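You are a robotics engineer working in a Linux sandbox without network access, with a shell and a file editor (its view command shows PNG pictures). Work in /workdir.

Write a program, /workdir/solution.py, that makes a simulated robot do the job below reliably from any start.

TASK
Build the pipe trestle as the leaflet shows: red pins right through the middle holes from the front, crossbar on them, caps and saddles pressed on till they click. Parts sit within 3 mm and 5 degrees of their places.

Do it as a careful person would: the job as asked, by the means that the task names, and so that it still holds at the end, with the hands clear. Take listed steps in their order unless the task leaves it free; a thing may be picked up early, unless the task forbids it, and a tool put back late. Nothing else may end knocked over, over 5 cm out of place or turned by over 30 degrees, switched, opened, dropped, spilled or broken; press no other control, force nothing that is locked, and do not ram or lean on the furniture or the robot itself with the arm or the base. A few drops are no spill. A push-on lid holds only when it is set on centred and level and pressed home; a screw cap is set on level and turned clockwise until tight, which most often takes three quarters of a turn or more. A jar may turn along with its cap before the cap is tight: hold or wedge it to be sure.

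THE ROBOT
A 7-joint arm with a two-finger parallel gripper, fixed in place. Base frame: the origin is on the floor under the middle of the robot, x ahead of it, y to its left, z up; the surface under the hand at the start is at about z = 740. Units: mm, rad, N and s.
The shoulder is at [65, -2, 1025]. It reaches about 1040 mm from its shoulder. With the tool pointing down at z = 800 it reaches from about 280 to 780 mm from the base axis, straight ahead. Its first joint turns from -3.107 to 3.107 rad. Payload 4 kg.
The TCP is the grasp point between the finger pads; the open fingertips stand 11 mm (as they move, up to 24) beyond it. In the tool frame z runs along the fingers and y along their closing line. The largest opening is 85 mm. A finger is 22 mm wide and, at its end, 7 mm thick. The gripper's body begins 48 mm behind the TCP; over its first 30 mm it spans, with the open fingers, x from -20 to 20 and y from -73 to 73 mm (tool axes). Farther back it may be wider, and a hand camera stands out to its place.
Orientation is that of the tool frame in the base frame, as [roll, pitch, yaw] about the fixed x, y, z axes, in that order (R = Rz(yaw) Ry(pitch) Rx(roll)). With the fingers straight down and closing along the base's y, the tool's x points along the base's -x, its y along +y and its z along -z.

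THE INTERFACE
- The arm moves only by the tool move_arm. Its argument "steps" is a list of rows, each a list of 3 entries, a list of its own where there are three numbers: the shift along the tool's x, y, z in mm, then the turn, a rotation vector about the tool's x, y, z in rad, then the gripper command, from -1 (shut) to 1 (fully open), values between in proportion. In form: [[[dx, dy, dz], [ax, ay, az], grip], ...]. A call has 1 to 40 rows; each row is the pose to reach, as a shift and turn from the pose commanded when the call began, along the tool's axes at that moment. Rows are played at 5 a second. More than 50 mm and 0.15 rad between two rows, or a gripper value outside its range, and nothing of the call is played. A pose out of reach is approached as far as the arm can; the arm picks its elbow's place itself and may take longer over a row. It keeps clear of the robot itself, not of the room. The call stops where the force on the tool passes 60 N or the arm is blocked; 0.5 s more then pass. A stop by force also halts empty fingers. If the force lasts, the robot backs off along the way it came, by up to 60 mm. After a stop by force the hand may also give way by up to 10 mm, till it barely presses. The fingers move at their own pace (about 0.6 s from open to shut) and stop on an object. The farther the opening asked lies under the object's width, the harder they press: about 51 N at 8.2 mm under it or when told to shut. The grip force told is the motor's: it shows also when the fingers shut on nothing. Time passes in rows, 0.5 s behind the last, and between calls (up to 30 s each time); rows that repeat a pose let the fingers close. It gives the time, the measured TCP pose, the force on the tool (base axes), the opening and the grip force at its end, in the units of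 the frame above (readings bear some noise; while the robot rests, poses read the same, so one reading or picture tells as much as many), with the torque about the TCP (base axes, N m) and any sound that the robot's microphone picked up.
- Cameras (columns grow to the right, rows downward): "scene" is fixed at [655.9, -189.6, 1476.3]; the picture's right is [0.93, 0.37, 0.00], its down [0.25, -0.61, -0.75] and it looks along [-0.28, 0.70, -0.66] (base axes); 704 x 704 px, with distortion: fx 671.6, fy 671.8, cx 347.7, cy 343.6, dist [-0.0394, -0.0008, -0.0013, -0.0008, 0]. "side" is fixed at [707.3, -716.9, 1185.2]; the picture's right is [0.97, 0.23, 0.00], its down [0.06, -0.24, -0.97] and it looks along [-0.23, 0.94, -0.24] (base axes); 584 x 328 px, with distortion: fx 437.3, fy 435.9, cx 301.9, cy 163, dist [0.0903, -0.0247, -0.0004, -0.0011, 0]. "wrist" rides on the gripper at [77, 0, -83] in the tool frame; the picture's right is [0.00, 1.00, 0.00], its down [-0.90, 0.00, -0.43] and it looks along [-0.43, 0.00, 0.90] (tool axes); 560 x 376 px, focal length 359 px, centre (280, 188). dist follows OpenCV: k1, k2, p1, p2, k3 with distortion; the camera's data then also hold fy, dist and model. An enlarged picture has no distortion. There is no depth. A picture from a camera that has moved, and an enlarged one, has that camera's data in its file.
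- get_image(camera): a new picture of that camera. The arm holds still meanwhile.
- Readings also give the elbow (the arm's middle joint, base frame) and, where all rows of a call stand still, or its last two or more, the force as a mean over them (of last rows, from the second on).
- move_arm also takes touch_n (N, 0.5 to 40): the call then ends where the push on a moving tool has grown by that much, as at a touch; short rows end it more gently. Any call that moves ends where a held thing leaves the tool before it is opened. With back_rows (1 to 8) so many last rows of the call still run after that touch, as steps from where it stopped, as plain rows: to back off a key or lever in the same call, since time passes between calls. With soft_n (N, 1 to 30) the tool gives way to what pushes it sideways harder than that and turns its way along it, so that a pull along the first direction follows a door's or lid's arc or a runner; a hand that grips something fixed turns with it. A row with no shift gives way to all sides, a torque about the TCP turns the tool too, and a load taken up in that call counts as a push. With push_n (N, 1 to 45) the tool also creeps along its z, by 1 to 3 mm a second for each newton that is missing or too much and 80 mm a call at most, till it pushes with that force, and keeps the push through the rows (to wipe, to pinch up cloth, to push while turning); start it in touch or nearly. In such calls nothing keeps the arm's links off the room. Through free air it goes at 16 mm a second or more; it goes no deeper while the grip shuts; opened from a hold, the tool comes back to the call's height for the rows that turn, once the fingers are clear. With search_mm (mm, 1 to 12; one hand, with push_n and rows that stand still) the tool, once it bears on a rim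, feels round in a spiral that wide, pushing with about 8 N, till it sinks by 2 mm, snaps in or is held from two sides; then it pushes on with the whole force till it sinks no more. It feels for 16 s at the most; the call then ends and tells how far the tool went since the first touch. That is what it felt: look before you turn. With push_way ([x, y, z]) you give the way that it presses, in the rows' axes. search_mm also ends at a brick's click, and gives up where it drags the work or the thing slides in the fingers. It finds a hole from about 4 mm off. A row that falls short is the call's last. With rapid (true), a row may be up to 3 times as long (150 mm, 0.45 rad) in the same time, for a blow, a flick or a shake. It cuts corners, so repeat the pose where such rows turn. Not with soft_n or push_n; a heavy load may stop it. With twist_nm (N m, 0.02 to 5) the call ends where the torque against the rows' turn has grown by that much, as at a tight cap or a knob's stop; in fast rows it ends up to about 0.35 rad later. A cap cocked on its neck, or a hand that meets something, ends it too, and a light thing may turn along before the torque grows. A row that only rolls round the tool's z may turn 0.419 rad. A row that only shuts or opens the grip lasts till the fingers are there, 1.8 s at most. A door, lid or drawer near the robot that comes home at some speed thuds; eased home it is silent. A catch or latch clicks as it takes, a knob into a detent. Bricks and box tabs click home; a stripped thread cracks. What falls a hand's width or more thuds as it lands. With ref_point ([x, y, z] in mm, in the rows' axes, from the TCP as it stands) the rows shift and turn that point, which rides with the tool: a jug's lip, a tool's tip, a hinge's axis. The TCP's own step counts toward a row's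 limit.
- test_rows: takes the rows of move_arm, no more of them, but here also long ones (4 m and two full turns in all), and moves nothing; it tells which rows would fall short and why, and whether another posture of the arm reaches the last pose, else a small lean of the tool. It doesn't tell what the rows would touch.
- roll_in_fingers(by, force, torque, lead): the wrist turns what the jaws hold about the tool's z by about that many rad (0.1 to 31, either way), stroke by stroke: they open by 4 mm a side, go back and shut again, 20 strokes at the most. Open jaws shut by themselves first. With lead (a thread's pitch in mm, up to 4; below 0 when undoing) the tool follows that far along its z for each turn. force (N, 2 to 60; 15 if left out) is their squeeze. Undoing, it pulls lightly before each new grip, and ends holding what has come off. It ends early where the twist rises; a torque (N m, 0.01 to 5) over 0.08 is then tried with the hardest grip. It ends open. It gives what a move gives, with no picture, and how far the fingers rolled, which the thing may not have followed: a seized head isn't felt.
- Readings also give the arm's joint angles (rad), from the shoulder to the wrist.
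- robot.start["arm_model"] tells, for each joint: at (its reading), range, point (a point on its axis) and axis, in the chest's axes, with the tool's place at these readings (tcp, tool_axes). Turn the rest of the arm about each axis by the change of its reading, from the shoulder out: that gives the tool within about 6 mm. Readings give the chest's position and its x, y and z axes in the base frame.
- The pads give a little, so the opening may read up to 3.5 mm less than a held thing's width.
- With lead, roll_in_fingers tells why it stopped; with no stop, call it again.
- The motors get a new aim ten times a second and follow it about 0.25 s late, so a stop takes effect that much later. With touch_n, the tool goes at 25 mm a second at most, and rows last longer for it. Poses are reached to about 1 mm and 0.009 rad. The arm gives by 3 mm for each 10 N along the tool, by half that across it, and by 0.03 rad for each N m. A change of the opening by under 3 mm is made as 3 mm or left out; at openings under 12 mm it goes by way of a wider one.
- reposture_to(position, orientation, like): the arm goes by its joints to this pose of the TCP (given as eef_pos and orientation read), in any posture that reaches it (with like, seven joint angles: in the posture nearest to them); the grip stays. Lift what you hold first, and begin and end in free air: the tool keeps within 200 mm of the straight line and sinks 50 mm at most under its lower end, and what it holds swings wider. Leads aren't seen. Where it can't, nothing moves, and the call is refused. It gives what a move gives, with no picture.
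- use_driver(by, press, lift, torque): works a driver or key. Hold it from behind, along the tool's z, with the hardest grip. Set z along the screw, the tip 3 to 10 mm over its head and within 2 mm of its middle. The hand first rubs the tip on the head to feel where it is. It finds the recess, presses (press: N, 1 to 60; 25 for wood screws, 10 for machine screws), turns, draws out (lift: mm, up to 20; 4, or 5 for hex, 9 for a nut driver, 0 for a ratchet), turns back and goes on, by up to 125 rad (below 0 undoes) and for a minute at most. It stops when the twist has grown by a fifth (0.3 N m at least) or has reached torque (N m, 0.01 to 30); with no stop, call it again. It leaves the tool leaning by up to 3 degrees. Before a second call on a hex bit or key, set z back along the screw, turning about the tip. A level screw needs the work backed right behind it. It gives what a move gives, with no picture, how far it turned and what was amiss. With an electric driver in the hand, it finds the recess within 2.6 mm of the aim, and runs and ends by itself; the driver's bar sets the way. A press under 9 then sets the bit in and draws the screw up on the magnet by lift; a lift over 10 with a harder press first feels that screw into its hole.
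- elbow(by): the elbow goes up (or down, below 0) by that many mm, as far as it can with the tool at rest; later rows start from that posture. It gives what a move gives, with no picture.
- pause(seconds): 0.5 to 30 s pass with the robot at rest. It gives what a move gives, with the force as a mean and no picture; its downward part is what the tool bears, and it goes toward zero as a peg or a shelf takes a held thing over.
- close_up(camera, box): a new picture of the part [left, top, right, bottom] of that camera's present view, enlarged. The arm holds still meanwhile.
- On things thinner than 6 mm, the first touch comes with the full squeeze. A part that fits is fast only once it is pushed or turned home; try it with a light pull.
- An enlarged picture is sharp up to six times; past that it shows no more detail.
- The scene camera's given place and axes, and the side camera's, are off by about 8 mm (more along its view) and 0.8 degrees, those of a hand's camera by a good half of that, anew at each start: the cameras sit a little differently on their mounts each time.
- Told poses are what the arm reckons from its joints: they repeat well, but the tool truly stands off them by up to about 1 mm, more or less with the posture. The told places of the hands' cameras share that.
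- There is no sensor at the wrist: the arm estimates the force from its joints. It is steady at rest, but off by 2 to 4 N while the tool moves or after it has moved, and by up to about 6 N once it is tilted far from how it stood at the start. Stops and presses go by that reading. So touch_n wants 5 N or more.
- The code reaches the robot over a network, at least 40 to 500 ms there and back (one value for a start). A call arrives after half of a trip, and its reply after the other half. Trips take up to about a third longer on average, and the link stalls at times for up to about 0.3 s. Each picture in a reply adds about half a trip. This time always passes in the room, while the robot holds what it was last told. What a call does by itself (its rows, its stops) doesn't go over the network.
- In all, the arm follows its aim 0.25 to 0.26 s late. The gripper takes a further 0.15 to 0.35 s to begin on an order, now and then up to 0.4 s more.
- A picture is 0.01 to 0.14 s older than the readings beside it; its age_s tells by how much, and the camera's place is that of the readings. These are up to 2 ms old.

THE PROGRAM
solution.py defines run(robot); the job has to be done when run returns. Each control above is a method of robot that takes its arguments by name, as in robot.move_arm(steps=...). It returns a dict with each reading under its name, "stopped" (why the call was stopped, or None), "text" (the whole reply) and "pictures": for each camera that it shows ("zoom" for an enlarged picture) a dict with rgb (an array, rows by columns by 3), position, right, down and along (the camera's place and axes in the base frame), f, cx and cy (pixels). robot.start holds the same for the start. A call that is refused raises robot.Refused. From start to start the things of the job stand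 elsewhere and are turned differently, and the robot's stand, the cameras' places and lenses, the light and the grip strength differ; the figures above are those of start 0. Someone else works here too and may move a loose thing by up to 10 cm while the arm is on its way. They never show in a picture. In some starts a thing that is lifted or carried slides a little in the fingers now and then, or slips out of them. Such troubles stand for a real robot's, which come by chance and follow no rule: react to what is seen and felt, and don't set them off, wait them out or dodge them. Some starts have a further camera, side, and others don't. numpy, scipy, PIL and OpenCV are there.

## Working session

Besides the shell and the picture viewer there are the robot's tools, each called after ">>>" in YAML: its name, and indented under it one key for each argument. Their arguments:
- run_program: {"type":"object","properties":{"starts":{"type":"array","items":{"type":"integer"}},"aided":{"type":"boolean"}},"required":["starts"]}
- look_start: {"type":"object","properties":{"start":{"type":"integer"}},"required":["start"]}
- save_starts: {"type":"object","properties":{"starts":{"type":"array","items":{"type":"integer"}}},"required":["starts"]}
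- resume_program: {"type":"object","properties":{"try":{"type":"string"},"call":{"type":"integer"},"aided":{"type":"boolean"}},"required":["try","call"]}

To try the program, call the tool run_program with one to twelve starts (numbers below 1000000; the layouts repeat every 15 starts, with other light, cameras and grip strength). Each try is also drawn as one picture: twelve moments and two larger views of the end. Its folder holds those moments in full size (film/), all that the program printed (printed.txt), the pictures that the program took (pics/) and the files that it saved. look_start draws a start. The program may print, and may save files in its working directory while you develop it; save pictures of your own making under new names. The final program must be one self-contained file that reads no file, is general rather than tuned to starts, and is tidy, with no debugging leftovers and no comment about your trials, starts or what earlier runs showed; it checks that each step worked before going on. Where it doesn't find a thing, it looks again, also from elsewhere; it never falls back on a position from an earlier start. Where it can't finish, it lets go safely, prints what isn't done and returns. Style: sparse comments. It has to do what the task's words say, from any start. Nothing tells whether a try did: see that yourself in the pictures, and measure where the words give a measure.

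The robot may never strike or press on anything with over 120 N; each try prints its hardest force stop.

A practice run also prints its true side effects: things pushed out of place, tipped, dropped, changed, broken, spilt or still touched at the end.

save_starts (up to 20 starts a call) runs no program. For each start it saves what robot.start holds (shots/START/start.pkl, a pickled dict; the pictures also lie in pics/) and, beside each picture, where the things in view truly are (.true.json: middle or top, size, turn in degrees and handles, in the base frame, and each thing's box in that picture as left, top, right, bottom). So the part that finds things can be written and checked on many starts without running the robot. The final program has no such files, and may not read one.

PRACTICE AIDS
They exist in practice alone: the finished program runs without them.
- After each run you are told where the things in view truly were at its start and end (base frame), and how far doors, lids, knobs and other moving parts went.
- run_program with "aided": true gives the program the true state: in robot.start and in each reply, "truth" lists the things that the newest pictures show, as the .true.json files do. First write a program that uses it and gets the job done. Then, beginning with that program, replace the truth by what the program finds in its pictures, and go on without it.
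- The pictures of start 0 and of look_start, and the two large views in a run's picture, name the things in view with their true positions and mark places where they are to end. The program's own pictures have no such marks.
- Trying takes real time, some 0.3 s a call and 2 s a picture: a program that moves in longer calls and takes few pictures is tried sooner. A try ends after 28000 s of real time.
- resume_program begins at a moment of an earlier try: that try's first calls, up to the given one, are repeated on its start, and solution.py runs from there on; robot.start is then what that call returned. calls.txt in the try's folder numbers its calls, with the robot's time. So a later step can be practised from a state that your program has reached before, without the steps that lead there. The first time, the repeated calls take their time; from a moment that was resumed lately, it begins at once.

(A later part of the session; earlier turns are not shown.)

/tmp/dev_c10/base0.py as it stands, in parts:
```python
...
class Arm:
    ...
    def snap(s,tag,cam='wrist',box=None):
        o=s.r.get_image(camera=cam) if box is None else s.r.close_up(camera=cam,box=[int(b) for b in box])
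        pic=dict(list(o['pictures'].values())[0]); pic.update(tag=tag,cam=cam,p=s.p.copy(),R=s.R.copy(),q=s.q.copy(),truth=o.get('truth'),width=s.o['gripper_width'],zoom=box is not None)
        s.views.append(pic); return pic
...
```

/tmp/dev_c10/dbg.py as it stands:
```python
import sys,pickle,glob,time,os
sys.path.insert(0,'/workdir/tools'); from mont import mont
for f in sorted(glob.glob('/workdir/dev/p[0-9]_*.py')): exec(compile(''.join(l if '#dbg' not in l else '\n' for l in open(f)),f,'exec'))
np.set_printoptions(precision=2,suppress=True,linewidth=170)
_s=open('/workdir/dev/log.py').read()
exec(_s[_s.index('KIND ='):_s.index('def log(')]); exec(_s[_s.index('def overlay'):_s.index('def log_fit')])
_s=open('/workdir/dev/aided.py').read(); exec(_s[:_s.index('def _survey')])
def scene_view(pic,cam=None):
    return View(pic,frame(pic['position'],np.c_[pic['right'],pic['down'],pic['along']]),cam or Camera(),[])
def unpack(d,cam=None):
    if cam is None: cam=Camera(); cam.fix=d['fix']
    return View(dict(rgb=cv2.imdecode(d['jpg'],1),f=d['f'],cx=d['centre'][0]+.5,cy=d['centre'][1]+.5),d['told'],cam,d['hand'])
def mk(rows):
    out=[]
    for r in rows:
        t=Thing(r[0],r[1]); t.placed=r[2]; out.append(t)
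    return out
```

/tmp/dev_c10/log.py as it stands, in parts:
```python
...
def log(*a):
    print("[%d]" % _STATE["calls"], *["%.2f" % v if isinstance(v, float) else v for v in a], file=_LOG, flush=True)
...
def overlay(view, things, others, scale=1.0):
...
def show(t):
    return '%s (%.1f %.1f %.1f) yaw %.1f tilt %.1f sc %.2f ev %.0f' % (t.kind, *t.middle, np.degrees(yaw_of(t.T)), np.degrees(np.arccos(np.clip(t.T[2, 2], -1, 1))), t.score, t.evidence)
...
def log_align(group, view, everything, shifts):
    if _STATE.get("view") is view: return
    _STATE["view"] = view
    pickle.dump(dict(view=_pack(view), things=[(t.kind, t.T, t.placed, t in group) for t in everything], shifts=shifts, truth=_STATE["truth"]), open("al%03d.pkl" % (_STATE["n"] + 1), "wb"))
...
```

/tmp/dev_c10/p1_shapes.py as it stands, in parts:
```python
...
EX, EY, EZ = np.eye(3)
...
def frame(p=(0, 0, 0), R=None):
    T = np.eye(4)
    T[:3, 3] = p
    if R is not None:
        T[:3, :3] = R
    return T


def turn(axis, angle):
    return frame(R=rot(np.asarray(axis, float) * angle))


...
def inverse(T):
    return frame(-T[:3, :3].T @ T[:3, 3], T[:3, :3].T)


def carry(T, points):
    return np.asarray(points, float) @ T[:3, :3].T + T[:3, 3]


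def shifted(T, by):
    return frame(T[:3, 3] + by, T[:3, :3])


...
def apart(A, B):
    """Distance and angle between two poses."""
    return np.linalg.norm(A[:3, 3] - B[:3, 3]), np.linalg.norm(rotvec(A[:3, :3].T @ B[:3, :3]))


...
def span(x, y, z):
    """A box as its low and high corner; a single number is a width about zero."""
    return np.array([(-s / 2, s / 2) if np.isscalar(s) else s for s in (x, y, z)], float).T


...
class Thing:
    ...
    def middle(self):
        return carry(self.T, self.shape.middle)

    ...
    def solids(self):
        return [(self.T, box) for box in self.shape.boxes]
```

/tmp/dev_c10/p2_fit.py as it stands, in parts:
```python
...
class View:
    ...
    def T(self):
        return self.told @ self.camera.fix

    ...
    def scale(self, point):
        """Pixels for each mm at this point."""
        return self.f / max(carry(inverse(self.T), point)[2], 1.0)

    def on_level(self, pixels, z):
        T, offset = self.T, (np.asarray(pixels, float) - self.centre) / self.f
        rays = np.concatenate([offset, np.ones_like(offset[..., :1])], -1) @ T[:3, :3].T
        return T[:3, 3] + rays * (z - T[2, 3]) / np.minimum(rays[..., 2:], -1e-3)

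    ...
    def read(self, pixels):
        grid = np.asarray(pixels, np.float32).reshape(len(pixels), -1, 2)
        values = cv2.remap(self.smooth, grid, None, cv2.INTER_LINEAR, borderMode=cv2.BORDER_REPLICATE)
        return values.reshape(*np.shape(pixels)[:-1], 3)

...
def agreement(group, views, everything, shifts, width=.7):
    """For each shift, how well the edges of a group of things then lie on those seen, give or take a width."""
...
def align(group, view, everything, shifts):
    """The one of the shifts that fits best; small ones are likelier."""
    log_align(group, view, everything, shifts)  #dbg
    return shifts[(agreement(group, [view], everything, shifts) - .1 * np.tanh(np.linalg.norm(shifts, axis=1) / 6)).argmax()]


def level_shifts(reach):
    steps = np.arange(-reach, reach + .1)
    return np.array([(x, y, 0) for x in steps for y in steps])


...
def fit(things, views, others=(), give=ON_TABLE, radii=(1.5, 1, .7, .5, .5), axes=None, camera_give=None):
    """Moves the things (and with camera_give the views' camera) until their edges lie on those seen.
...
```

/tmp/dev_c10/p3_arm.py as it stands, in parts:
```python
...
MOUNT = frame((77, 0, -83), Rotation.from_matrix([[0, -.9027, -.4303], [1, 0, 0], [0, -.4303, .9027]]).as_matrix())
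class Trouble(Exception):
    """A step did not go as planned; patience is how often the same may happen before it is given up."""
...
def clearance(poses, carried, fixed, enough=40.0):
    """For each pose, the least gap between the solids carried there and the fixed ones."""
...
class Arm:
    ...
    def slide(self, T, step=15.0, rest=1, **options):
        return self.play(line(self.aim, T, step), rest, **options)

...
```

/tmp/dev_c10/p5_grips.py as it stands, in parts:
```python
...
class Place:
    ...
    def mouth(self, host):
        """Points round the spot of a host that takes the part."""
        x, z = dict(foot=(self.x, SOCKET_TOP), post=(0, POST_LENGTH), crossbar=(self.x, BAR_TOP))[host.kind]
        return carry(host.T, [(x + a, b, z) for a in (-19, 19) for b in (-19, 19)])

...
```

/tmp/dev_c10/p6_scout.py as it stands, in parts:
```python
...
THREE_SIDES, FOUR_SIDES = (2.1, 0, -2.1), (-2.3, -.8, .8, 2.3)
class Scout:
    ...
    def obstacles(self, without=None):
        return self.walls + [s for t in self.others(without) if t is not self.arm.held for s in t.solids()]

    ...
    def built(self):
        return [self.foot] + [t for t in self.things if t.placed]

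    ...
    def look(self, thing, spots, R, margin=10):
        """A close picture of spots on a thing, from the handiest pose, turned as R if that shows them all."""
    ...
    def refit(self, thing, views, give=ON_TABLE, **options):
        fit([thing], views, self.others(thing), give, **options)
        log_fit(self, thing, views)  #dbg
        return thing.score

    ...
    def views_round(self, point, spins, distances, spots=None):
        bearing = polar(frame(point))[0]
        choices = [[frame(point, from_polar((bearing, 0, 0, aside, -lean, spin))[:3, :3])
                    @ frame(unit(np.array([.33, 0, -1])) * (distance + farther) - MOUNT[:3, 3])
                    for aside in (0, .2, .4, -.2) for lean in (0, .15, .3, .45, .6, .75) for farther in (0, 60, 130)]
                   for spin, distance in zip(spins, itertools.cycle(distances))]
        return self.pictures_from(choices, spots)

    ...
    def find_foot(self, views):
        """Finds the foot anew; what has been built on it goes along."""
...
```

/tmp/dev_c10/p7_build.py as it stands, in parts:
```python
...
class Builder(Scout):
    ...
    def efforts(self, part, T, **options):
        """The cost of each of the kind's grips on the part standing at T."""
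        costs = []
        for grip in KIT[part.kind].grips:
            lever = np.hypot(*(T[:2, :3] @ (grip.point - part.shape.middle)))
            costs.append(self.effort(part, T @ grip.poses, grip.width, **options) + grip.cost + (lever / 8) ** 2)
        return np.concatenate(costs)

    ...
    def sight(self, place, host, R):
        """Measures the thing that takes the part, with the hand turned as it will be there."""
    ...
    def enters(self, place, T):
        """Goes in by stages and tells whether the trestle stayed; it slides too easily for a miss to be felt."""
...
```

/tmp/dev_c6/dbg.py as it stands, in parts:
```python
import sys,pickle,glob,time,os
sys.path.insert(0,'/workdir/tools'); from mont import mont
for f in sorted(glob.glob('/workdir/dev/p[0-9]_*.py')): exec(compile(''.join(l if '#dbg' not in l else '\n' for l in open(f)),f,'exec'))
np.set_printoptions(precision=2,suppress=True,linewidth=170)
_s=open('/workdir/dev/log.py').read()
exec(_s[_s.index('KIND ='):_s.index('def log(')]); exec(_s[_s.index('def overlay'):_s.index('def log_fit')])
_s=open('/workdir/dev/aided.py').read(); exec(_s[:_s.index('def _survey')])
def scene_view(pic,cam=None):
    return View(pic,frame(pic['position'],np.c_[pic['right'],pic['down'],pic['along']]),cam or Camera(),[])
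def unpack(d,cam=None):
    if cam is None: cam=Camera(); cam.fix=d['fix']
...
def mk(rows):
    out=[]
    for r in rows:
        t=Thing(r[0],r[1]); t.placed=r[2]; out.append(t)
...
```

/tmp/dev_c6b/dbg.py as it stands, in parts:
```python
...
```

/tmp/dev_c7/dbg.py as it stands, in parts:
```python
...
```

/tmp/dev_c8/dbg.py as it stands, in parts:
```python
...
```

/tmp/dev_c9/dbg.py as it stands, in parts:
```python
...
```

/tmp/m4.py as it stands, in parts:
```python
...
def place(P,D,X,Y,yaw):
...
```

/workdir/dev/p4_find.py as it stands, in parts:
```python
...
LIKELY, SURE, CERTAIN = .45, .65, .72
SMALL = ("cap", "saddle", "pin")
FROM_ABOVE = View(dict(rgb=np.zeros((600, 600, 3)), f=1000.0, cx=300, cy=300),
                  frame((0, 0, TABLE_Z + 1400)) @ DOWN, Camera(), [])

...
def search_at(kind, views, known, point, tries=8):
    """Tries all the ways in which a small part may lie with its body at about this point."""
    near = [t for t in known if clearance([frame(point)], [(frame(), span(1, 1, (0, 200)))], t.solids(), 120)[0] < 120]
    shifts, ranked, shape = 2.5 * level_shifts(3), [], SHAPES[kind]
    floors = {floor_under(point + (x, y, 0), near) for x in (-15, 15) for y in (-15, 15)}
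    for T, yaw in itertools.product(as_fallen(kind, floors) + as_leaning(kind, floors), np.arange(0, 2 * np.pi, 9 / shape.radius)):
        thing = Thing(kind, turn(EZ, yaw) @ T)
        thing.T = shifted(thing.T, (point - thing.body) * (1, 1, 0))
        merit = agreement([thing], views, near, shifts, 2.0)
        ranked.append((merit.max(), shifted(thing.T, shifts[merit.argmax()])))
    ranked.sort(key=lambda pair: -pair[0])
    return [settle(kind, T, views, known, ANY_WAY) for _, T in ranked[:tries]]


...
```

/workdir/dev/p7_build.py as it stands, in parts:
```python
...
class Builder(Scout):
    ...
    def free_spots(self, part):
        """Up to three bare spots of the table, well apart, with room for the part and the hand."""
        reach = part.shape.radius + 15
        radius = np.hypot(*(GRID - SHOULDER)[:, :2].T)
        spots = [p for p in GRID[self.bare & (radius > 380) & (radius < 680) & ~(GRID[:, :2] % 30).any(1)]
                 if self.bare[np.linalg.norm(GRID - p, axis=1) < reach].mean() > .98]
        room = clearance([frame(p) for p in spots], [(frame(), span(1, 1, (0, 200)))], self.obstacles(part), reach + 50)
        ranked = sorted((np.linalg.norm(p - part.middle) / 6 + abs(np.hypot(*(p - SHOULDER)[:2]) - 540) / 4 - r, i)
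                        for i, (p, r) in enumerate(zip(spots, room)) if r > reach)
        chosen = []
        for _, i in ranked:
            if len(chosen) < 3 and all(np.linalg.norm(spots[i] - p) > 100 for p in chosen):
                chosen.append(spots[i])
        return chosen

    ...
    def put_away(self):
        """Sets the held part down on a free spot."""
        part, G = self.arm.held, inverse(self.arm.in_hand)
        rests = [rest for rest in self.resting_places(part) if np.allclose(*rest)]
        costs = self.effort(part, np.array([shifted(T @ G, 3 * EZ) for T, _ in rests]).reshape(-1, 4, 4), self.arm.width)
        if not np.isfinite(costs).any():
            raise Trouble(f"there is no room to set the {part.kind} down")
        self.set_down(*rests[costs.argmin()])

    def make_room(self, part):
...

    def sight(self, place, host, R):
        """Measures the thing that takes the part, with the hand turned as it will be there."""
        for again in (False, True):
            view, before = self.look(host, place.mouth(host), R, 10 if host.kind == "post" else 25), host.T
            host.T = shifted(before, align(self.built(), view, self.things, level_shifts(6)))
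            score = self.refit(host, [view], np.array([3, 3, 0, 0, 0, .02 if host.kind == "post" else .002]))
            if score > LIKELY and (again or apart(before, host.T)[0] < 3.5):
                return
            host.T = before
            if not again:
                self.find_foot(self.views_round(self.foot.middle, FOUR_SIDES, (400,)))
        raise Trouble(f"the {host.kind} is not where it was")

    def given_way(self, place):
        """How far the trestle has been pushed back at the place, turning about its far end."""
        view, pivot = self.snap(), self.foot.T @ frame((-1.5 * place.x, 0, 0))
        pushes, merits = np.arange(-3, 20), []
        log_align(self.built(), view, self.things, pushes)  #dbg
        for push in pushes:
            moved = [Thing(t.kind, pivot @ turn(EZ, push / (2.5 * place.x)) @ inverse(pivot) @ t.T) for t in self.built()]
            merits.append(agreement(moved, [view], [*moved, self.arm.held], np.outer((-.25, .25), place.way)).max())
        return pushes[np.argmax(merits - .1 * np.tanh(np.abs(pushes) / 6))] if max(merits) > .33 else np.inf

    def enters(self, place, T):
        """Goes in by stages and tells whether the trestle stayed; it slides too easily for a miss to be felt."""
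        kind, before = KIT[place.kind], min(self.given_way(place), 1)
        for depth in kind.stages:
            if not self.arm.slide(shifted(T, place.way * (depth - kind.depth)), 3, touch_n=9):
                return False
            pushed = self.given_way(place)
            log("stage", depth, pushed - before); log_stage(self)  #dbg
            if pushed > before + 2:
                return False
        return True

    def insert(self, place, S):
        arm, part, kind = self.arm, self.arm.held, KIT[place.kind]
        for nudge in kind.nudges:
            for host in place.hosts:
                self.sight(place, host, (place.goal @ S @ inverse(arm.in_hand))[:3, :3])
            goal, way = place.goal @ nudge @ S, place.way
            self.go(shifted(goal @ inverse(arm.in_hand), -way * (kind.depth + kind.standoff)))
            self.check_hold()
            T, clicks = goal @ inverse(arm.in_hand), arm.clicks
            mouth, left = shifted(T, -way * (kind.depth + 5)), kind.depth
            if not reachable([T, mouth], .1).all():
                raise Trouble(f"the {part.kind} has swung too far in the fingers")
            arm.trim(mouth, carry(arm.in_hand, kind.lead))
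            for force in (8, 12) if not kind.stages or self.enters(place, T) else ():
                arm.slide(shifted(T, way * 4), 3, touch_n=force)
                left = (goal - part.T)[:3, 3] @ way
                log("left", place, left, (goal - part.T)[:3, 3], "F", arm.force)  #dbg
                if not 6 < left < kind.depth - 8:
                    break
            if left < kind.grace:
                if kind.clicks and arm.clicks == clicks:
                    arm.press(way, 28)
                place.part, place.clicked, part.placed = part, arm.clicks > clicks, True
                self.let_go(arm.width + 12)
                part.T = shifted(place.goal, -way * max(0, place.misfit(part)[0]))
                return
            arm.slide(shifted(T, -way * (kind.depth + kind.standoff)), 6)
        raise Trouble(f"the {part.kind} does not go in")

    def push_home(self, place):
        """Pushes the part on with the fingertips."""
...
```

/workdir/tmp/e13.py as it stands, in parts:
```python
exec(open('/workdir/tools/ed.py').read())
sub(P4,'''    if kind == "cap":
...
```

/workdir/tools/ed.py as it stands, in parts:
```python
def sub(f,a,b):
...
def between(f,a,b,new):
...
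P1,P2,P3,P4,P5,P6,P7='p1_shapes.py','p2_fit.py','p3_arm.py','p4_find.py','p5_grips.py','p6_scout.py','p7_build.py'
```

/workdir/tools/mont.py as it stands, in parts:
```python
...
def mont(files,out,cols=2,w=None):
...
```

```bash
cd /workdir && grep -v "  mv \|hold swung\|hold sunk\|views \|search \|thing \|blotch" runs/032_start163/log.txt | awk -F'[][]' '$2>=252' | cut -c1-170 | uniq | awk '!/fit#/ || NR%2==0' | head -120
```

```text
[252] fit#56 pin (660.9 90.2 750.1) yaw -80.9 tilt 0.8 sc 0.80 ev 34 
[257] fit#58 pin (661.6 90.3 750.1) yaw -81.4 tilt 0.8 sc 0.68 ev 22 
[261] hold chosen pin shift [-0.01  0.2   2.12] turn [0. 0. 0.] sc 0.59 ev 4
[274] study#4 pin [633.  86. 749.] -> pin (659.5 90.5 749.0) yaw -80.8 tilt 0.0 sc 0.63 ev 43 
[274] plan left pin cost inf rests 12 direct True w 18 [ 0. -4.  0.] lean 180.00 side -1.00
[274] awkward pin [ 0. -4.  0.] cost 47.00 askew 0.00
[279] fit#60 pin (660.0 90.2 749.0) yaw -81.2 tilt 0.0 sc 0.81 ev 35 
[286] fit#62 pin (660.0 90.1 749.0) yaw -81.3 tilt 0.0 sc 0.85 ev 39 
[290] fit#64 pin (660.6 90.5 793.4) yaw -81.3 tilt 0.1 sc 0.89 ev 22 
[290] hold chosen pin shift [-0.04  0.19  0.24] turn [0. 0. 0.] sc 0.66 ev 6
[304] study#5 pin [633.  86. 749.] -> pin (658.2 90.3 751.0) yaw -81.2 tilt 0.5 sc 0.72 ev 48 
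[304] plan left pin cost inf rests 12 direct True w 18 [ 0. -4.  0.] lean 179.46 side -1.00
[304] awkward pin [ 0. -4.  0.] cost 27.48 askew 0.00
[308] fit#66 pin (659.7 90.0 751.0) yaw -81.5 tilt 0.5 sc 0.77 ev 31 
[312] fit#68 pin (660.4 90.0 751.0) yaw -82.4 tilt 0.5 sc 0.66 ev 20 
[316] hold chosen pin shift [-0.04  0.18  2.29] turn [0. 0. 0.] sc 0.64 ev 6
[331] study#6 pin [633.  86. 749.] -> pin (659.0 90.4 750.4) yaw -81.2 tilt 0.3 sc 0.82 ev 67 
[331] plan left pin cost inf rests 12 direct True w 18 [ 0. -4.  0.] lean 179.72 side -1.00
[331] awkward pin [ 0. -4.  0.] cost 47.24 askew 0.00
[335] fit#70 pin (659.9 90.1 750.4) yaw -81.5 tilt 0.3 sc 0.80 ev 34 
[339] fit#72 pin (660.4 90.0 750.4) yaw -81.5 tilt 0.3 sc 0.71 ev 24 
[343] fit#74 pin (660.4 90.0 791.4) yaw -81.4 tilt 0.3 sc 0.91 ev 23 
[343] hold chosen pin shift [-0.02  0.12  1.93] turn [0. 0. 0.] sc 0.61 ev 5
[355] study#7 pin [633.  86. 749.] -> pin (659.9 90.6 750.8) yaw -81.0 tilt 0.9 sc 0.77 ev 57 
[355] plan left pin cost inf rests 12 direct True w 18 [ 0. -4.  0.] lean 179.11 side -1.00
[355] awkward pin [ 0. -4.  0.] cost 47.79 askew 0.00
[359] fit#76 pin (660.6 90.2 750.8) yaw -81.4 tilt 0.9 sc 0.79 ev 33 
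[364] fit#78 pin (661.0 90.1 750.8) yaw -81.7 tilt 0.9 sc 0.76 ev 29 
[368] hold chosen pin shift [-0.03  0.05  1.  ] turn [0. 0. 0.] sc 0.60 ev 5
[380] study#8 pin [633.  86. 749.] -> pin (659.9 90.9 750.1) yaw -81.1 tilt 0.7 sc 0.78 ev 58 
[380] plan left pin cost inf rests 12 direct True w 18 [ 0. -4.  0.] lean 179.34 side -1.00
[380] awkward pin [ 0. -4.  0.] cost 47.59 askew 0.00
[384] fit#80 pin (660.1 90.4 750.1) yaw -81.5 tilt 0.7 sc 0.82 ev 35 
[388] fit#82 pin (660.7 90.4 750.1) yaw -81.5 tilt 0.7 sc 0.74 ev 27 
[392] fit#84 pin (659.7 89.8 791.4) yaw -81.6 tilt 0.2 sc 0.88 ev 22 
[392] hold chosen pin shift [-0.03  0.06  2.05] turn [0. 0. 0.] sc 0.56 ev 3
[404] study#9 pin [633.  86. 749.] -> pin (659.2 90.6 750.3) yaw -80.9 tilt 0.6 sc 0.83 ev 67 
[404] plan left pin cost inf rests 12 direct True w 18 [ 0. -4.  0.] lean 179.36 side -1.00
[404] awkward pin [ 0. -4.  0.] cost 47.56 askew 0.00
[408] fit#86 pin (659.5 89.8 750.3) yaw -81.2 tilt 0.6 sc 0.80 ev 34 
[412] fit#88 pin (660.3 89.8 750.3) yaw -82.0 tilt 0.6 sc 0.70 ev 23 
[416] hold chosen pin shift [-0.04  0.1   2.1 ] turn [0. 0. 0.] sc 0.68 ev 7
[430] study#10 pin [633.  86. 749.] -> pin (660.0 90.8 750.0) yaw -80.7 tilt 0.2 sc 0.80 ev 62 
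[430] plan left pin cost inf rests 12 direct True w 18 [ 0. -4.  0.] lean 179.85 side -1.00
[430] awkward pin [ 0. -4.  0.] cost 47.13 askew 0.00
[434] fit#90 pin (660.6 90.3 750.0) yaw -80.7 tilt 0.2 sc 0.83 ev 37 
[438] fit#92 pin (660.6 90.3 750.0) yaw -81.0 tilt 0.2 sc 0.74 ev 28 
[442] fit#94 pin (660.2 89.4 792.9) yaw -81.5 tilt 0.3 sc 0.93 ev 25 
[442] hold chosen pin shift [-0.03  0.11  1.02] turn [0. 0. 0.] sc 0.63 ev 5
[455] study#11 pin [633.  86. 749.] -> pin (659.1 88.9 750.5) yaw -81.2 tilt 0.8 sc 0.83 ev 68 
[455] plan left pin cost inf rests 12 direct True w 18 [ 0. -4.  0.] lean 179.19 side -1.00
[455] awkward pin [ 0. -4.  0.] cost 33.53 askew 0.00
[459] fit#96 pin (660.1 88.5 750.5) yaw -81.4 tilt 0.8 sc 0.78 ev 26 
[463] fit#98 pin (660.1 88.6 750.5) yaw -81.1 tilt 0.8 sc 0.73 ev 27 
[467] hold chosen pin shift [-0.25  0.12  1.78] turn [0. 0. 0.] sc 0.59 ev 4
[479] study#12 pin [633.  86. 749.] -> pin (659.0 90.7 749.7) yaw -81.3 tilt 0.3 sc 0.86 ev 73 
[479] plan left pin cost inf rests 12 direct True w 18 [ 0. -4.  0.] lean 179.72 side -1.00
[479] awkward pin [ 0. -4.  0.] cost 47.25 askew 0.00
[483] fit#100 pin (659.5 90.3 749.7) yaw -81.3 tilt 0.3 sc 0.82 ev 36 
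[487] fit#102 pin (660.0 90.5 749.7) yaw -81.4 tilt 0.3 sc 0.74 ev 28 
[491] fit#104 pin (660.6 89.7 792.6) yaw -81.8 tilt 0.1 sc 0.89 ev 22 
[491] hold chosen pin shift [-0.03  0.21  1.45] turn [0. 0. 0.] sc 0.63 ev 5
[506] study#13 pin [633.  86. 749.] -> pin (660.1 91.2 750.0) yaw -81.2 tilt 0.2 sc 0.64 ev 34 
[506] plan left pin cost inf rests 12 direct True w 18 [ 0. -4.  0.] lean 179.83 side -1.00
[506] awkward pin [ 0. -4.  0.] cost 47.15 askew 0.00
[510] fit#106 pin (660.9 90.5 750.0) yaw -81.4 tilt 0.2 sc 0.82 ev 36 
[515] fit#108 pin (661.3 90.3 750.0) yaw -81.7 tilt 0.2 sc 0.71 ev 25 
[519] hold chosen pin shift [-0.04  0.18  1.26] turn [0. 0. 0.] sc 0.59 ev 4
[532] study#14 pin [633.  86. 749.] -> pin (659.2 91.1 750.0) yaw -81.3 tilt 0.4 sc 0.82 ev 66 
[532] plan left pin cost inf rests 12 direct True w 18 [ 0. -4.  0.] lean 179.63 side -1.00
[532] awkward pin [ 0. -4.  0.] cost 47.32 askew 0.00
[536] fit#110 pin (660.0 90.4 750.0) yaw -81.4 tilt 0.4 sc 0.80 ev 34 
[540] fit#112 pin (660.2 90.5 750.0) yaw -81.7 tilt 0.4 sc 0.71 ev 26 
[544] fit#114 pin (659.9 90.1 793.5) yaw -81.4 tilt 0.2 sc 0.93 ev 25 
[544] hold chosen pin shift [-0.03  0.13  1.17] turn [0. 0. 0.] sc 0.63 ev 6
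[557] study#15 pin [633.  86. 749.] -> pin (659.5 90.0 750.0) yaw -81.0 tilt 0.3 sc 0.84 ev 70 
[557] plan left pin cost inf rests 12 direct True w 18 [ 0. -4.  0.] lean 179.75 side -1.00
[557] awkward pin [ 0. -4.  0.] cost 47.22 askew 0.00
[561] fit#116 pin (660.1 89.8 750.0) yaw -81.3 tilt 0.3 sc 0.82 ev 36 
[565] fit#118 pin (661.0 89.8 750.0) yaw -81.2 tilt 0.3 sc 0.88 ev 41 
[569] hold chosen pin shift [0.02 0.14 1.69] turn [0. 0. 0.] sc 0.59 ev 4
[581] study#16 pin [633.  86. 749.] -> pin (660.0 91.3 750.2) yaw -81.1 tilt 0.3 sc 0.82 ev 67 
[581] plan left pin cost inf rests 12 direct True w 18 [ 0. -4.  0.] lean 179.68 side -1.00
[581] awkward pin [ 0. -4.  0.] cost 47.28 askew 0.00
[585] fit#120 pin (660.7 90.8 750.2) yaw -81.5 tilt 0.3 sc 0.80 ev 34 
[589] fit#122 pin (660.7 90.8 750.2) yaw -81.5 tilt 0.3 sc 0.05 ev -39 
[591] !! trouble left pin the pin could not be gripped
[600] fit#125 saddle (574.2 304.0 755.5) yaw 135.8 tilt 0.0 sc 0.89 ev 50 
[600] fit#127 cap (597.1 215.2 750.5) yaw 24.0 tilt 0.0 sc 0.88 ev 81 
[607] study#17 pin [620.  38. 754.] -> pin (648.3 36.4 749.0) yaw -92.4 tilt 0.0 sc 0.79 ev 78 
[607] plan left pin cost 256.19 rests 12 direct False w 18 [ 0. -4.  0.] lean 15.00 side 0.97
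[611] fit#129 pin (648.0 35.6 749.0) yaw -92.7 tilt 0.0 sc 0.83 ev 36 
[615] fit#131 pin (648.1 35.9 749.0) yaw -92.6 tilt 0.0 sc 0.81 ev 34 
[619] hold chosen pin shift [0.05 0.06 0.18] turn [0. 0. 0.] sc 0.55 ev 5
[630] study#18 pin [ 604. -114.  749.] -> pin (630.5 -115.1 749.0) yaw -99.9 tilt 0.0 sc 0.62 ev 41 
[630] plan left pin cost 77.77 rests 0 direct True w 18 [ 0. -4.  0.] lean 0.96 side 1.00
[634] fit#134 pin (269.8 569.5 749.9) yaw -20.2 tilt 1.0 sc 0.68 ev 22 
[639] fit#136 pin (270.3 570.2 749.9) yaw -19.9 tilt 1.0 sc 0.69 ev 23 
[653] fit#138 foot (356.6 294.0 767.0) yaw 126.7 tilt 0.0 sc 0.75 ev 198 
[661] fit#140 pin (472.3 258.1 845.7) yaw 126.5 tilt 11.5 sc 0.88 ev 21 
[661] hold chosen pin shift [0.   0.11 1.73] turn [0. 0. 0.] sc 0.61 ev 4
[666] stage 10 2
[666] stage picture 141
[668] stage 24 5
[668] stage picture 142
[671] fit#143 post (417.9 216.7 837.0) yaw 126.8 tilt 0.0 sc 0.54 ev 10 
[674] hold chosen pin shift [-0.04  0.11  1.79] turn [0. 0. 0.] sc 0.51 ev 1
[681] stage 10 3
[681] stage picture 145
[682] !! trouble left pin the pin does not go in
[685] fit#146 pin (450.3 419.3 794.0) yaw -43.1 tilt 0.3 sc 0.90 ev 23 
[685] hold chosen pin shift [-0.02  0.19  1.99] turn [0. 0. 0.] sc 0.61 ev 5
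[698] study#19 pin [432. 400. 749.] -> pin (449.5 420.4 749.9) yaw -42.9 tilt 0.7 sc 0.86 ev 73 
[698] plan left pin cost 77.86 rests 0 direct True w 18 [ 0. -4.  0.] lean 0.71 side 1.00
[702] fit#147 pin (450.1 420.7 749.9) yaw -42.5 tilt 0.7 sc 0.78 ev 32 
[706] fit#149 pin (450.6 421.0 749.9) yaw -42.2 tilt 0.7 sc 0.71 ev 25 
[712] fit#151 post (417.1 214.8 837.0) yaw 126.2 tilt 0.0 sc 0.51 ev 7 
[715] hold chosen pin shift [-0.02  0.07  1.18] turn [0. 0. 0.] sc 0.57 ev 3
[719] stage 10 4
[719] stage picture 153
```

```bash
cd /workdir && cat > tmp/c10f.py <<'E'
exec(open('/workdir/dev/dbg.py').read())
ims=[]
for n in (20,24,33,46,50,143,151):
    d=pickle.load(open(f'/workdir/runs/032_start163/al{n:03d}.pkl','rb'))
    view=unpack(d['view']); things=mk(d['things']); group=[t for t,row in zip(things,d['things']) if row[3]]
    c=view.on_level(view.centre,922)
    host=min((t for t in group if t.kind=='post'),key=lambda t:np.linalg.norm(t.middle[:2]-c[:2]))
    before=host.T; others=[t for t in things if t is not host]
    s=align(group,view,things,level_shifts(6))
    print(n,'before',show(host),'group shift',s, 'scale',view.scale(host.middle),view.scale(host.middle+85*EZ))
    res=[]
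    for off in [(0,0),(2,0),(-2,0),(0,2),(0,-2)]:
        host.T=shifted(before,s)@frame((*off,0))
        fit([host],[view],others,np.array([3,3,0,0,0,.02])); print('    ',off,show(host)); res.append((host.evidence,host.T))
    host.T=max(res,key=lambda r:r[0])[1]
    ims.append(overlay(view,group,things))
mont(ims[:6],'/workdir/tmp/m.png',3,560)
E
python3 tmp/c10f.py
```

```text
20 before post (429.8 229.4 837.0) yaw 131.3 tilt 0.0 sc 0.00 ev 0 group shift [1. 1. 0.] scale 3.9722337971349644 6.215265766836752
     (0, 0) post (431.1 230.6 837.0) yaw 131.7 tilt 0.0 sc 0.73 ev 33
     (2, 0) post (429.8 232.3 837.0) yaw 131.4 tilt 0.0 sc 0.25 ev -23
     (-2, 0) post (432.2 228.8 837.0) yaw 131.2 tilt 0.0 sc 0.35 ev -11
     (0, 2) post (429.7 229.4 837.0) yaw 131.3 tilt 0.0 sc 0.95 ev 58
     (0, -2) post (432.2 231.6 837.0) yaw 131.3 tilt 0.0 sc 0.60 ev 17
24 before post (431.1 230.6 837.0) yaw 131.7 tilt 0.0 sc 0.00 ev 0 group shift [0. 0. 0.] scale 3.964347902667021 6.195966894197535
     (0, 0) post (430.9 230.4 837.0) yaw 131.5 tilt 0.0 sc 0.74 ev 33
     (2, 0) post (429.4 232.0 837.0) yaw 131.5 tilt 0.0 sc 0.25 ev -23
     (-2, 0) post (432.3 228.7 837.0) yaw 131.3 tilt 0.0 sc 0.39 ev -7
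     (0, 2) post (429.3 229.0 837.0) yaw 131.3 tilt 0.0 sc 0.95 ev 57
     (0, -2) post (432.2 231.5 837.0) yaw 131.5 tilt 0.0 sc 0.55 ev 11
33 before post (430.9 230.4 837.0) yaw 131.5 tilt 0.0 sc 0.00 ev 0 group shift [1. 0. 0.] scale 3.982544965147682 6.219564991542037
     (0, 0) post (431.4 230.3 837.0) yaw 131.7 tilt 0.0 sc 0.73 ev 31
     (2, 0) post (430.0 232.0 837.0) yaw 131.5 tilt 0.0 sc 0.26 ev -23
     (-2, 0) post (432.8 228.8 837.0) yaw 131.3 tilt 0.0 sc 0.37 ev -10
     (0, 2) post (429.9 229.0 837.0) yaw 131.4 tilt 0.0 sc 0.95 ev 56
     (0, -2) post (432.8 231.6 837.0) yaw 131.4 tilt 0.0 sc 0.54 ev 11
46 before post (431.2 230.4 837.0) yaw 131.6 tilt 0.0 sc 0.00 ev 0 group shift [0. 0. 0.] scale 3.971120544482565 6.2125407146871
     (0, 0) post (430.8 230.4 837.0) yaw 131.5 tilt 0.0 sc 0.69 ev 28
     (2, 0) post (429.3 232.0 837.0) yaw 131.4 tilt 0.0 sc 0.23 ev -26
     (-2, 0) post (432.2 228.7 837.0) yaw 131.2 tilt 0.0 sc 0.36 ev -11
     (0, 2) post (429.2 229.0 837.0) yaw 131.3 tilt 0.0 sc 0.97 ev 59
     (0, -2) post (432.4 231.8 837.0) yaw 131.3 tilt 0.0 sc 0.55 ev 12
50 before post (430.8 230.4 837.0) yaw 131.5 tilt 0.0 sc 0.00 ev 0 group shift [1. 1. 0.] scale 3.978458691711352 6.20494748191634
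     (0, 0) post (431.6 230.9 837.0) yaw 131.5 tilt 0.0 sc 0.63 ev 21
     (2, 0) post (430.4 232.7 837.0) yaw 131.4 tilt 0.0 sc 0.19 ev -30
     (-2, 0) post (433.2 229.5 837.0) yaw 131.1 tilt 0.0 sc 0.36 ev -10
     (0, 2) post (429.5 229.0 837.0) yaw 131.3 tilt 0.0 sc 0.96 ev 59
     (0, -2) post (432.7 231.8 837.0) yaw 131.3 tilt 0.0 sc 0.55 ev 12
143 before post (417.6 216.1 837.0) yaw 126.9 tilt 0.0 sc 0.00 ev 0 group shift [0. 1. 0.] scale 3.962039500224093 6.190559558573687
     (0, 0) post (417.9 216.7 837.0) yaw 126.8 tilt 0.0 sc 0.54 ev 10
     (2, 0) post (416.5 218.2 837.0) yaw 126.8 tilt 0.0 sc 0.22 ev -27
     (-2, 0) post (419.1 214.8 837.0) yaw 126.6 tilt 0.0 sc 0.34 ev -13
     (0, 2) post (416.4 215.5 837.0) yaw 126.7 tilt 0.0 sc 0.70 ev 29
     (0, -2) post (418.7 217.2 837.0) yaw 126.7 tilt 0.0 sc 0.55 ev 11
151 before post (417.9 216.7 837.0) yaw 126.8 tilt 0.0 sc 0.00 ev 0 group shift [-1. -2.  0.] scale 3.964400260016744 6.201603700741896
     (0, 0) post (417.1 214.8 837.0) yaw 126.2 tilt 0.0 sc 0.51 ev 7
     (2, 0) post (416.2 216.8 837.0) yaw 126.7 tilt 0.0 sc 0.25 ev -23
     (-2, 0) post (418.0 212.8 837.0) yaw 126.0 tilt 0.0 sc 0.32 ev -15
     (0, 2) post (414.1 212.6 837.0) yaw 125.9 tilt 0.0 sc 0.68 ev 26
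     (0, -2) post (419.0 216.2 837.0) yaw 126.1 tilt 0.0 sc 0.47 ev 2
```

View /workdir/tmp/m.png

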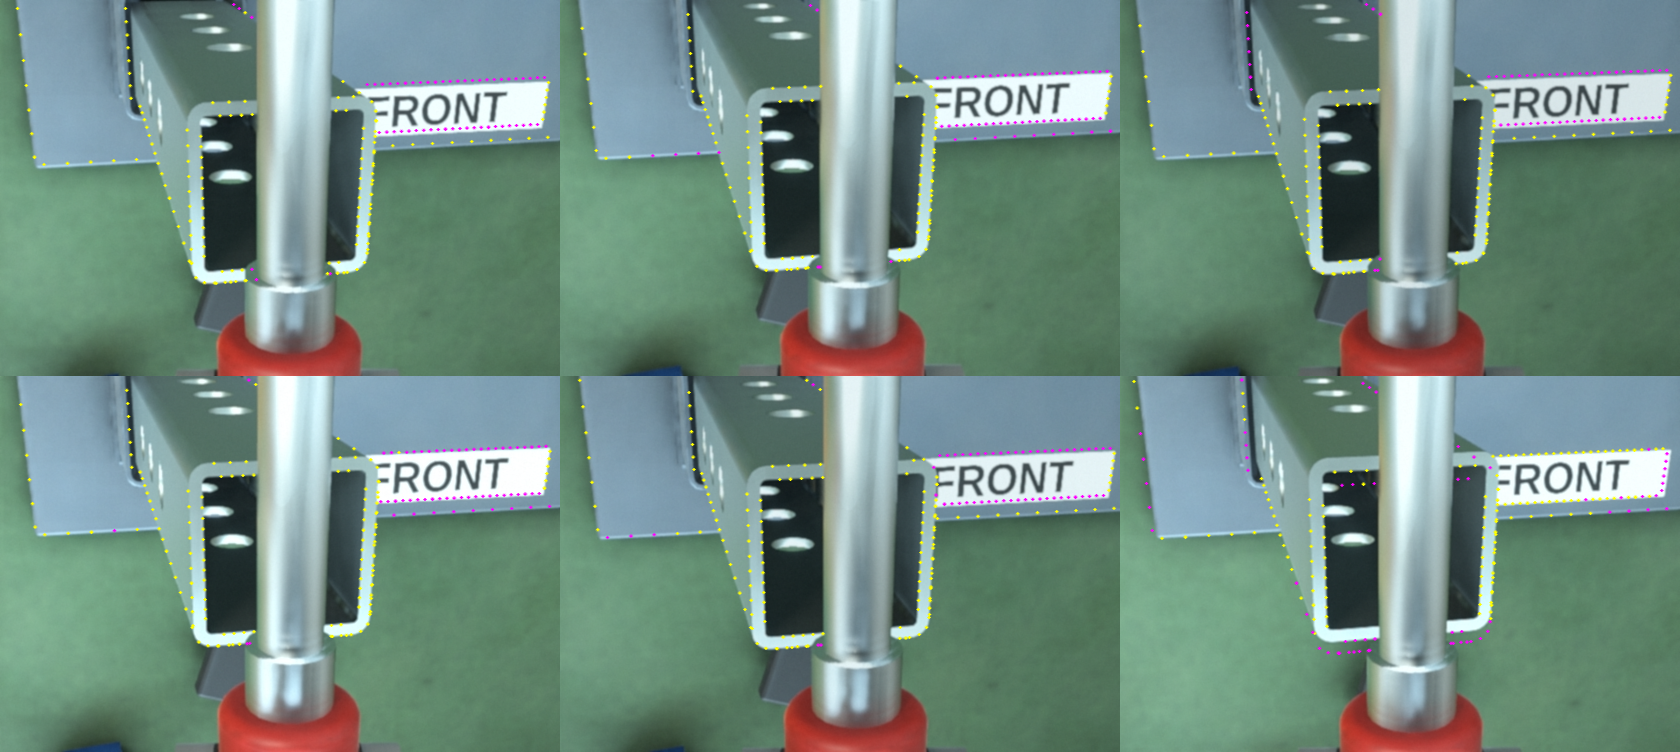

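```bash
cd /workdir && cat > tmp/c10g.py <<'E'
exec(open('/workdir/dev/dbg.py').read())
import re
part=int(sys.argv[1]); rows=[]
runs=[r for r in sorted(glob.glob('/workdir/runs/0[23]*_start*')) if int(r.split('/')[3][:3])>=24]
for r in runs[part::2]:
    if not os.path.exists(r+'/log.txt'): continue
    fits={int(m[1]):(m[2],np.array([float(v) for v in m[3].split()])) for m in re.finditer(r'fit#(\d+) (\w+) \(([-\d. ]+)\)',open(r+'/log.txt').read())}
    for f in sorted(glob.glob(r+'/al*.pkl')):
        d=pickle.load(open(f,'rb')); n=int(f[-7:-4])
        if np.shape(d['shifts'])!=(169,3) or not any(row[3] and row[0]=='foot' for row in d['things']) or n not in fits: continue
        view=unpack(d['view']); things=mk(d['things']); group=[t for t,row in zip(things,d['things']) if row[3]]
        kind,at=fits[n]
        host=min((t for t in group if t.kind==kind),key=lambda t:np.linalg.norm(t.middle-at))
        before=host.T; others=[t for t in things if t is not host]
        s=align(group,view,things,level_shifts(6)); res=[]
        give=np.array([3, 3, 0, 0, 0, .02 if host.kind == "post" else .002])
        for off in level_shifts(1):
            t=Thing(kind,shifted(before,s)@frame(2*off)); fit([t],[view],others,give); res.append(t)
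        a=res[4]; b=max(res,key=lambda t:t.evidence)
        s2=align([host],view,things,level_shifts(6)); c=Thing(kind,shifted(before,s2)); fit([c],[view],others,give)
        rows.append((r.split('/')[3],n,kind,a.score,a.evidence,b.score,b.evidence,apart(a.T,b.T)[0],apart(before,a.T)[0],apart(before,b.T)[0],c.score,apart(c.T,b.T)[0]))
pickle.dump(rows,open(f'/workdir/tmp/si{part}.pkl','wb'))
E
(OMP_NUM_THREADS=1 python3 tmp/c10g.py 0 & OMP_NUM_THREADS=1 python3 tmp/c10g.py 1; wait) 2>&1 | tail; python3 - <<'E'
import pickle,numpy as np
rows=sorted(pickle.load(open('/workdir/tmp/si0.pkl','rb'))+pickle.load(open('/workdir/tmp/si1.pkl','rb')))
print(len(rows))
for k in ('foot','post','crossbar'): print(k,np.percentile([r[3] for r in rows if r[2]==k],[0,2,10,50]).round(2),np.percentile([r[5] for r in rows if r[2]==k],[0,2,10,50]).round(2))
for r in rows:
    if r[7]>.6 or r[5]<.6 or r[11]>.8: print(*r[:3],'one %.2f/%d multi %.2f/%d apart %.1f  moved %.1f %.1f | host-only %.2f off %.1f'%r[3:])
E
```

```text
571
foot [0.51 0.55 0.68 0.78] [0.54 0.66 0.72 0.79]
post [0.29 0.69 0.95 0.99] [0.3  0.85 0.95 0.99]
crossbar [0.46 0.49 0.61 0.76] [0.49 0.53 0.64 0.76]
024_start127 109 crossbar one 0.46/1 multi 0.49/3 apart 1.9  moved 0.3 1.7 | host-only 0.48 off 1.0
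024_start131 6 foot one 0.72/15 multi 0.81/20 apart 0.9  moved 0.2 0.7 | host-only 0.72 off 0.9
024_start133 70 crossbar one 0.69/23 multi 0.70/23 apart 2.4  moved 0.4 2.0 | host-only 0.69 off 2.4
024_start135 13 foot one 0.75/18 multi 0.76/18 apart 0.8  moved 0.6 0.8 | host-only 0.75 off 0.8
024_start135 76 crossbar one 0.61/14 multi 0.70/22 apart 0.6  moved 0.2 0.8 | host-only 0.61 off 0.6
024_start136 93 crossbar one 0.61/15 multi 0.66/19 apart 0.8  moved 0.6 1.1 | host-only 0.61 off 0.8
024_start137 6 foot one 0.62/10 multi 0.74/17 apart 0.7  moved 0.6 1.0 | host-only 0.62 off 0.7
025_start300 106 post one 0.93/77 multi 0.93/77 apart 0.0  moved 0.7 0.7 | host-only 0.64 off 2.1
025_start300 132 crossbar one 0.59/12 multi 0.59/12 apart 0.0  moved 0.8 0.8 | host-only 0.59 off 0.0
025_start302 6 foot one 0.78/20 multi 0.82/22 apart 0.8  moved 0.2 0.6 | host-only 0.78 off 0.8
025_start305 6 foot one 0.66/11 multi 0.71/15 apart 1.6  moved 0.7 1.1 | host-only 0.66 off 1.6
025_start306 103 crossbar one 0.49/7 multi 0.55/18 apart 1.2  moved 1.2 1.8 | host-only 0.57 off 0.0
025_start306 135 crossbar one 0.73/27 multi 0.74/29 apart 0.6  moved 0.1 0.7 | host-only 0.73 off 0.6
026_start124 14 foot one 0.68/14 multi 0.75/19 apart 0.7  moved 0.0 0.7 | host-only 0.68 off 0.7
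026_start124 71 post one 0.85/58 multi 0.85/58 apart 0.0  moved 0.5 0.5 | host-only 0.75 off 2.0
027_start307 62 crossbar one 0.75/30 multi 0.79/33 apart 0.8  moved 0.5 1.2 | host-only 0.79 off 0.0
027_start307 69 crossbar one 0.73/27 multi 0.74/29 apart 1.9  moved 0.2 2.1 | host-only 0.73 off 1.9
028_start308 16 foot one 0.72/15 multi 0.83/22 apart 1.0  moved 0.2 1.2 | host-only 0.72 off 1.0
028_start310 6 foot one 0.75/24 multi 0.76/25 apart 0.8  moved 0.3 0.8 | host-only 0.75 off 0.8
028_start310 13 foot one 0.54/4 multi 0.54/4 apart 0.6  moved 0.5 1.0 | host-only 0.54 off 0.6
028_start311 6 foot one 0.67/12 multi 0.74/16 apart 1.2  moved 0.5 0.9 | host-only 0.67 off 1.2
028_start313 6 foot one 0.74/17 multi 0.81/21 apart 0.7  moved 0.5 0.6 | host-only 0.74 off 0.7
028_start314 13 foot one 0.78/21 multi 0.83/24 apart 0.7  moved 0.7 0.1 | host-only 0.78 off 0.7
028_start314 97 crossbar one 0.46/1 multi 0.52/12 apart 1.3  moved 0.5 1.5 | host-only 0.47 off 1.3
028_start315 55 post one 0.91/66 multi 0.88/69 apart 3.0  moved 0.6 2.4 | host-only 0.88 off 0.0
030_start144 13 foot one 0.67/14 multi 0.72/17 apart 2.1  moved 1.3 1.0 | host-only 0.67 off 2.1
030_start145 62 crossbar one 0.57/10 multi 0.58/11 apart 0.0  moved 1.6 1.6 | host-only 0.57 off 0.0
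030_start146 6 foot one 0.71/15 multi 0.74/17 apart 1.2  moved 0.5 1.6 | host-only 0.71 off 1.2
030_start146 13 foot one 0.69/14 multi 0.70/15 apart 0.7  moved 0.9 0.2 | host-only 0.69 off 0.7
030_start150 67 crossbar one 0.53/6 multi 0.53/6 apart 0.0  moved 0.8 0.8 | host-only 0.52 off 0.0
030_start151 63 crossbar one 0.59/12 multi 0.59/12 apart 0.0  moved 0.3 0.3 | host-only 0.59 off 0.0
030_start151 76 crossbar one 0.57/11 multi 0.57/11 apart 0.0  moved 0.1 0.1 | host-only 0.57 off 0.0
030_start152 57 post one 0.97/75 multi 0.97/75 apart 0.0  moved 0.8 0.8 | host-only 0.75 off 2.1
032_start156 63 crossbar one 0.67/22 multi 0.68/22 apart 1.0  moved 0.3 1.0 | host-only 0.67 off 1.0
032_start161 13 foot one 0.56/7 multi 0.56/7 apart 0.0  moved 1.1 1.1 | host-only 0.56 off 0.0
032_start163 20 post one 0.73/33 multi 0.95/58 apart 1.9  moved 1.8 0.1 | host-only 0.95 off 0.0
032_start163 24 post one 0.74/33 multi 0.95/57 apart 2.1  moved 0.4 2.4 | host-only 0.96 off 0.0
032_start163 33 post one 0.73/31 multi 0.95/56 apart 2.0  moved 0.5 1.7 | host-only 0.95 off 0.0
032_start163 37 post one 0.68/27 multi 0.98/60 apart 2.0  moved 0.2 2.1 | host-only 0.97 off 0.0
032_start163 46 post one 0.69/27 multi 0.97/59 apart 2.1  moved 0.5 2.5 | host-only 0.97 off 0.0
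032_start163 50 post one 0.63/20 multi 0.96/58 apart 2.8  moved 1.0 1.9 | host-only 0.97 off 0.0
032_start163 137 post one 0.29/-17 multi 0.30/-16 apart 2.0  moved 7.1 9.0 | host-only 0.18 off 11.0
032_start163 139 post one 0.55/12 multi 0.66/24 apart 1.4  moved 1.4 2.2 | host-only 0.97 off 2.1
032_start163 143 post one 0.54/10 multi 0.70/29 apart 1.9  moved 0.6 1.3 | host-only 0.98 off 2.1
032_start163 151 post one 0.51/7 multi 0.68/25 apart 3.8  moved 2.0 5.6 | host-only 0.99 off 2.1
032_start163 154 post one 0.55/11 multi 0.70/28 apart 2.5  moved 1.8 4.3 | host-only 0.99 off 2.0
```

```bash
cd /workdir && cat > tmp/e14.py <<'E'
exec(open('/workdir/tools/ed.py').read())
between(P7,'    def sight(self, place, host, R):','    def enters(self, place, T):','''    def sight(self, place, host, R):
        """Measures the thing that takes the part, with the hand turned as it will be there."""
        give = np.array([3, 3, 0, 0, 0, .02 if host.kind == "post" else .002])
        for again in (False, True):
            view, before, fits = self.look(host, place.mouth(host), R, 10 if host.kind == "post" else 25), host.T, []
            starts = [align(group, view, self.things, level_shifts(6)) for group in (self.built(), [host])]
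            for shift, doubt in zip([*starts, 0], (0, .08, .08)):
                host.T = shifted(before, shift)
                fits.append((self.refit(host, [view], give) - doubt, host.T))
            score, host.T = max(fits, key=lambda pair: pair[0])
            if score > LIKELY and (again or apart(before, host.T)[0] < 3.5):
                return
            host.T = before
            if not again:
                self.follow_foot()
        raise Trouble(f"the {host.kind} is not where it was")

    def follow_foot(self):
        self.find_foot(self.views_round(self.foot.middle, FOUR_SIDES, (400,)))

    def given_way(self, place):
        """How far the trestle has been pushed back at the place, turning about its far end."""
        view, pivot = self.snap(), self.foot.T @ frame((-1.5 * place.x, 0, 0))
        pushes, merits = np.arange(-3, 20), []
        log_align(self.built(), view, self.things, pushes)  #dbg
        for push in pushes:
            moved = [Thing(t.kind, pivot @ turn(EZ, push / (2.5 * place.x)) @ inverse(pivot) @ t.T) for t in self.built()]
            merits.append([agreement(group, [view], [*moved, self.arm.held], np.outer((-.25, .25), place.way)).max()
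                           for group in (moved, moved[:1])])
        whole, foot = np.transpose(merits)
        i, j = (np.argmax(merit - .1 * np.tanh(np.abs(pushes) / 6)) for merit in (whole, foot))
        if j < i and foot[j] > max(.6, foot[i] + .15):  # a post's top may be too near the lens to be trusted
            return pushes[j]
        return pushes[i] if whole.max() > .33 else np.inf

''')
sub(P7,'''            arm.slide(shifted(T, -way * (kind.depth + kind.standoff)), 6)
''','''            arm.slide(shifted(T, -way * (kind.depth + kind.standoff)), 6)
            if kind.stages:
                self.follow_foot()
''')
sub(P7,'''        room = clearance([frame(p) for p in spots], [(frame(), span(1, 1, (0, 200)))], self.obstacles(part), reach + 50)
''','''        room = clearance([frame(p) for p in spots], [PLUMB], self.floor[1:] + self.obstacles(part), reach + 50)
''')
sub(P4,'''[(frame(), span(1, 1, (0, 200)))], t.solids(), 120)''','''[PLUMB], t.solids(), 120)''')
sub(P4,'''SMALL = ("cap", "saddle", "pin")
''','''SMALL = ("cap", "saddle", "pin")
PLUMB = (frame(), span(1, 1, (0, 200)))
''')
sub(P7,'''        """Sets the held part down on a free spot."""''','''        """Sets the held part down on a free spot, if possible so that it is easily taken again."""''')
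sub(P7,'''            raise Trouble(f"there is no room to set the {part.kind} down")
''','''            raise Trouble(f"there is no room to set the {part.kind} down")
        costs += [min(self.efforts(part, T).min(), 300) for T, _ in rests]
''')
E
python3 tmp/e14.py && python3 tools/build.py dev && cat > tmp/c10h.py <<'E'
exec(open('/workdir/dev/dbg.py').read())
def gw(group,held,foot,x,view,way):
    pivot=foot.T@frame((-1.5*x,0,0)); pushes=np.arange(-3,20); merits=[]
    for push in pushes:
        moved=[Thing(t.kind,pivot@turn(EZ,push/(2.5*x))@inverse(pivot)@t.T) for t in group]
        merits.append([agreement(g,[view],[*moved,held],np.outer((-.25,.25),way)).max() for g in (moved,moved[:1])])
    whole,f=np.transpose(merits)
    i,j=(np.argmax(m-.1*np.tanh(np.abs(pushes)/6)) for m in (whole,f))
    return pushes[i],pushes[j],f[j].round(2),f[i].round(2), pushes[j] if j<i and f[j]>max(.6,f[i]+.15) else pushes[i]
for r,ns in (('024_start127',(28,)),('024_start135',(35,)),('032_start164',(23,)),('032_start163',(22,23,27,36,40,49,52,53,141,142,145,153,156))):
  for n in ns:
        d=pickle.load(open(f'/workdir/runs/{r}/al{n:03d}.pkl','rb'))
        view=unpack(d['view'])
        things=mk(d['things']); group=[t for t,row in zip(things,d['things']) if row[3]]
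        group.sort(key=lambda t:t.kind!='foot'); foot=group[0]
        tcp=(view.told@inverse(MOUNT))[:3,3]
        held=min((t for t in things if t.kind=='pin' and not t.placed),key=lambda t:np.linalg.norm(t.body-tcp))
        loc=carry(inverse(foot.T),held.body); x=np.sign(loc[0])*100
        print(r,n,*gw(group,held,foot,x,view,foot.T[:3,1]))
E
python3 tmp/c10h.py; grep -n "" runs/032_start163/calls.txt | sed -n 78,84p
```

```text
dev 1983 lines
024_start127 28 3 0 0.87 0.67 0
024_start135 35 2 2 0.9 0.9 2
032_start164 23 2 1 0.74 0.65 2
032_start163 22 1 0 0.62 0.56 1
032_start163 23 3 -1 0.77 0.47 -1
032_start163 27 5 0 0.76 0.45 0
032_start163 36 3 -1 0.77 0.47 -1
032_start163 40 5 0 0.76 0.47 0
032_start163 49 5 -1 0.77 0.47 -1
032_start163 52 2 2 0.88 0.88 2
032_start163 53 19 18 0.67 0.66 19
032_start163 141 2 0 0.55 0.45 2
032_start163 142 5 0 0.7 0.33 0
032_start163 145 3 4 0.88 0.85 3
032_start163 153 5 4 0.88 0.88 5
032_start163 156 4 4 0.89 0.89 4
78:78 149.4 s move_arm
79:79 151.4 s move_arm
80:80 153.2 s move_arm
81:81 154.7 s move_arm
82:82 154.7 s close_up
83:83 160.0 s move_arm
84:84 161.8 s move_arm
```

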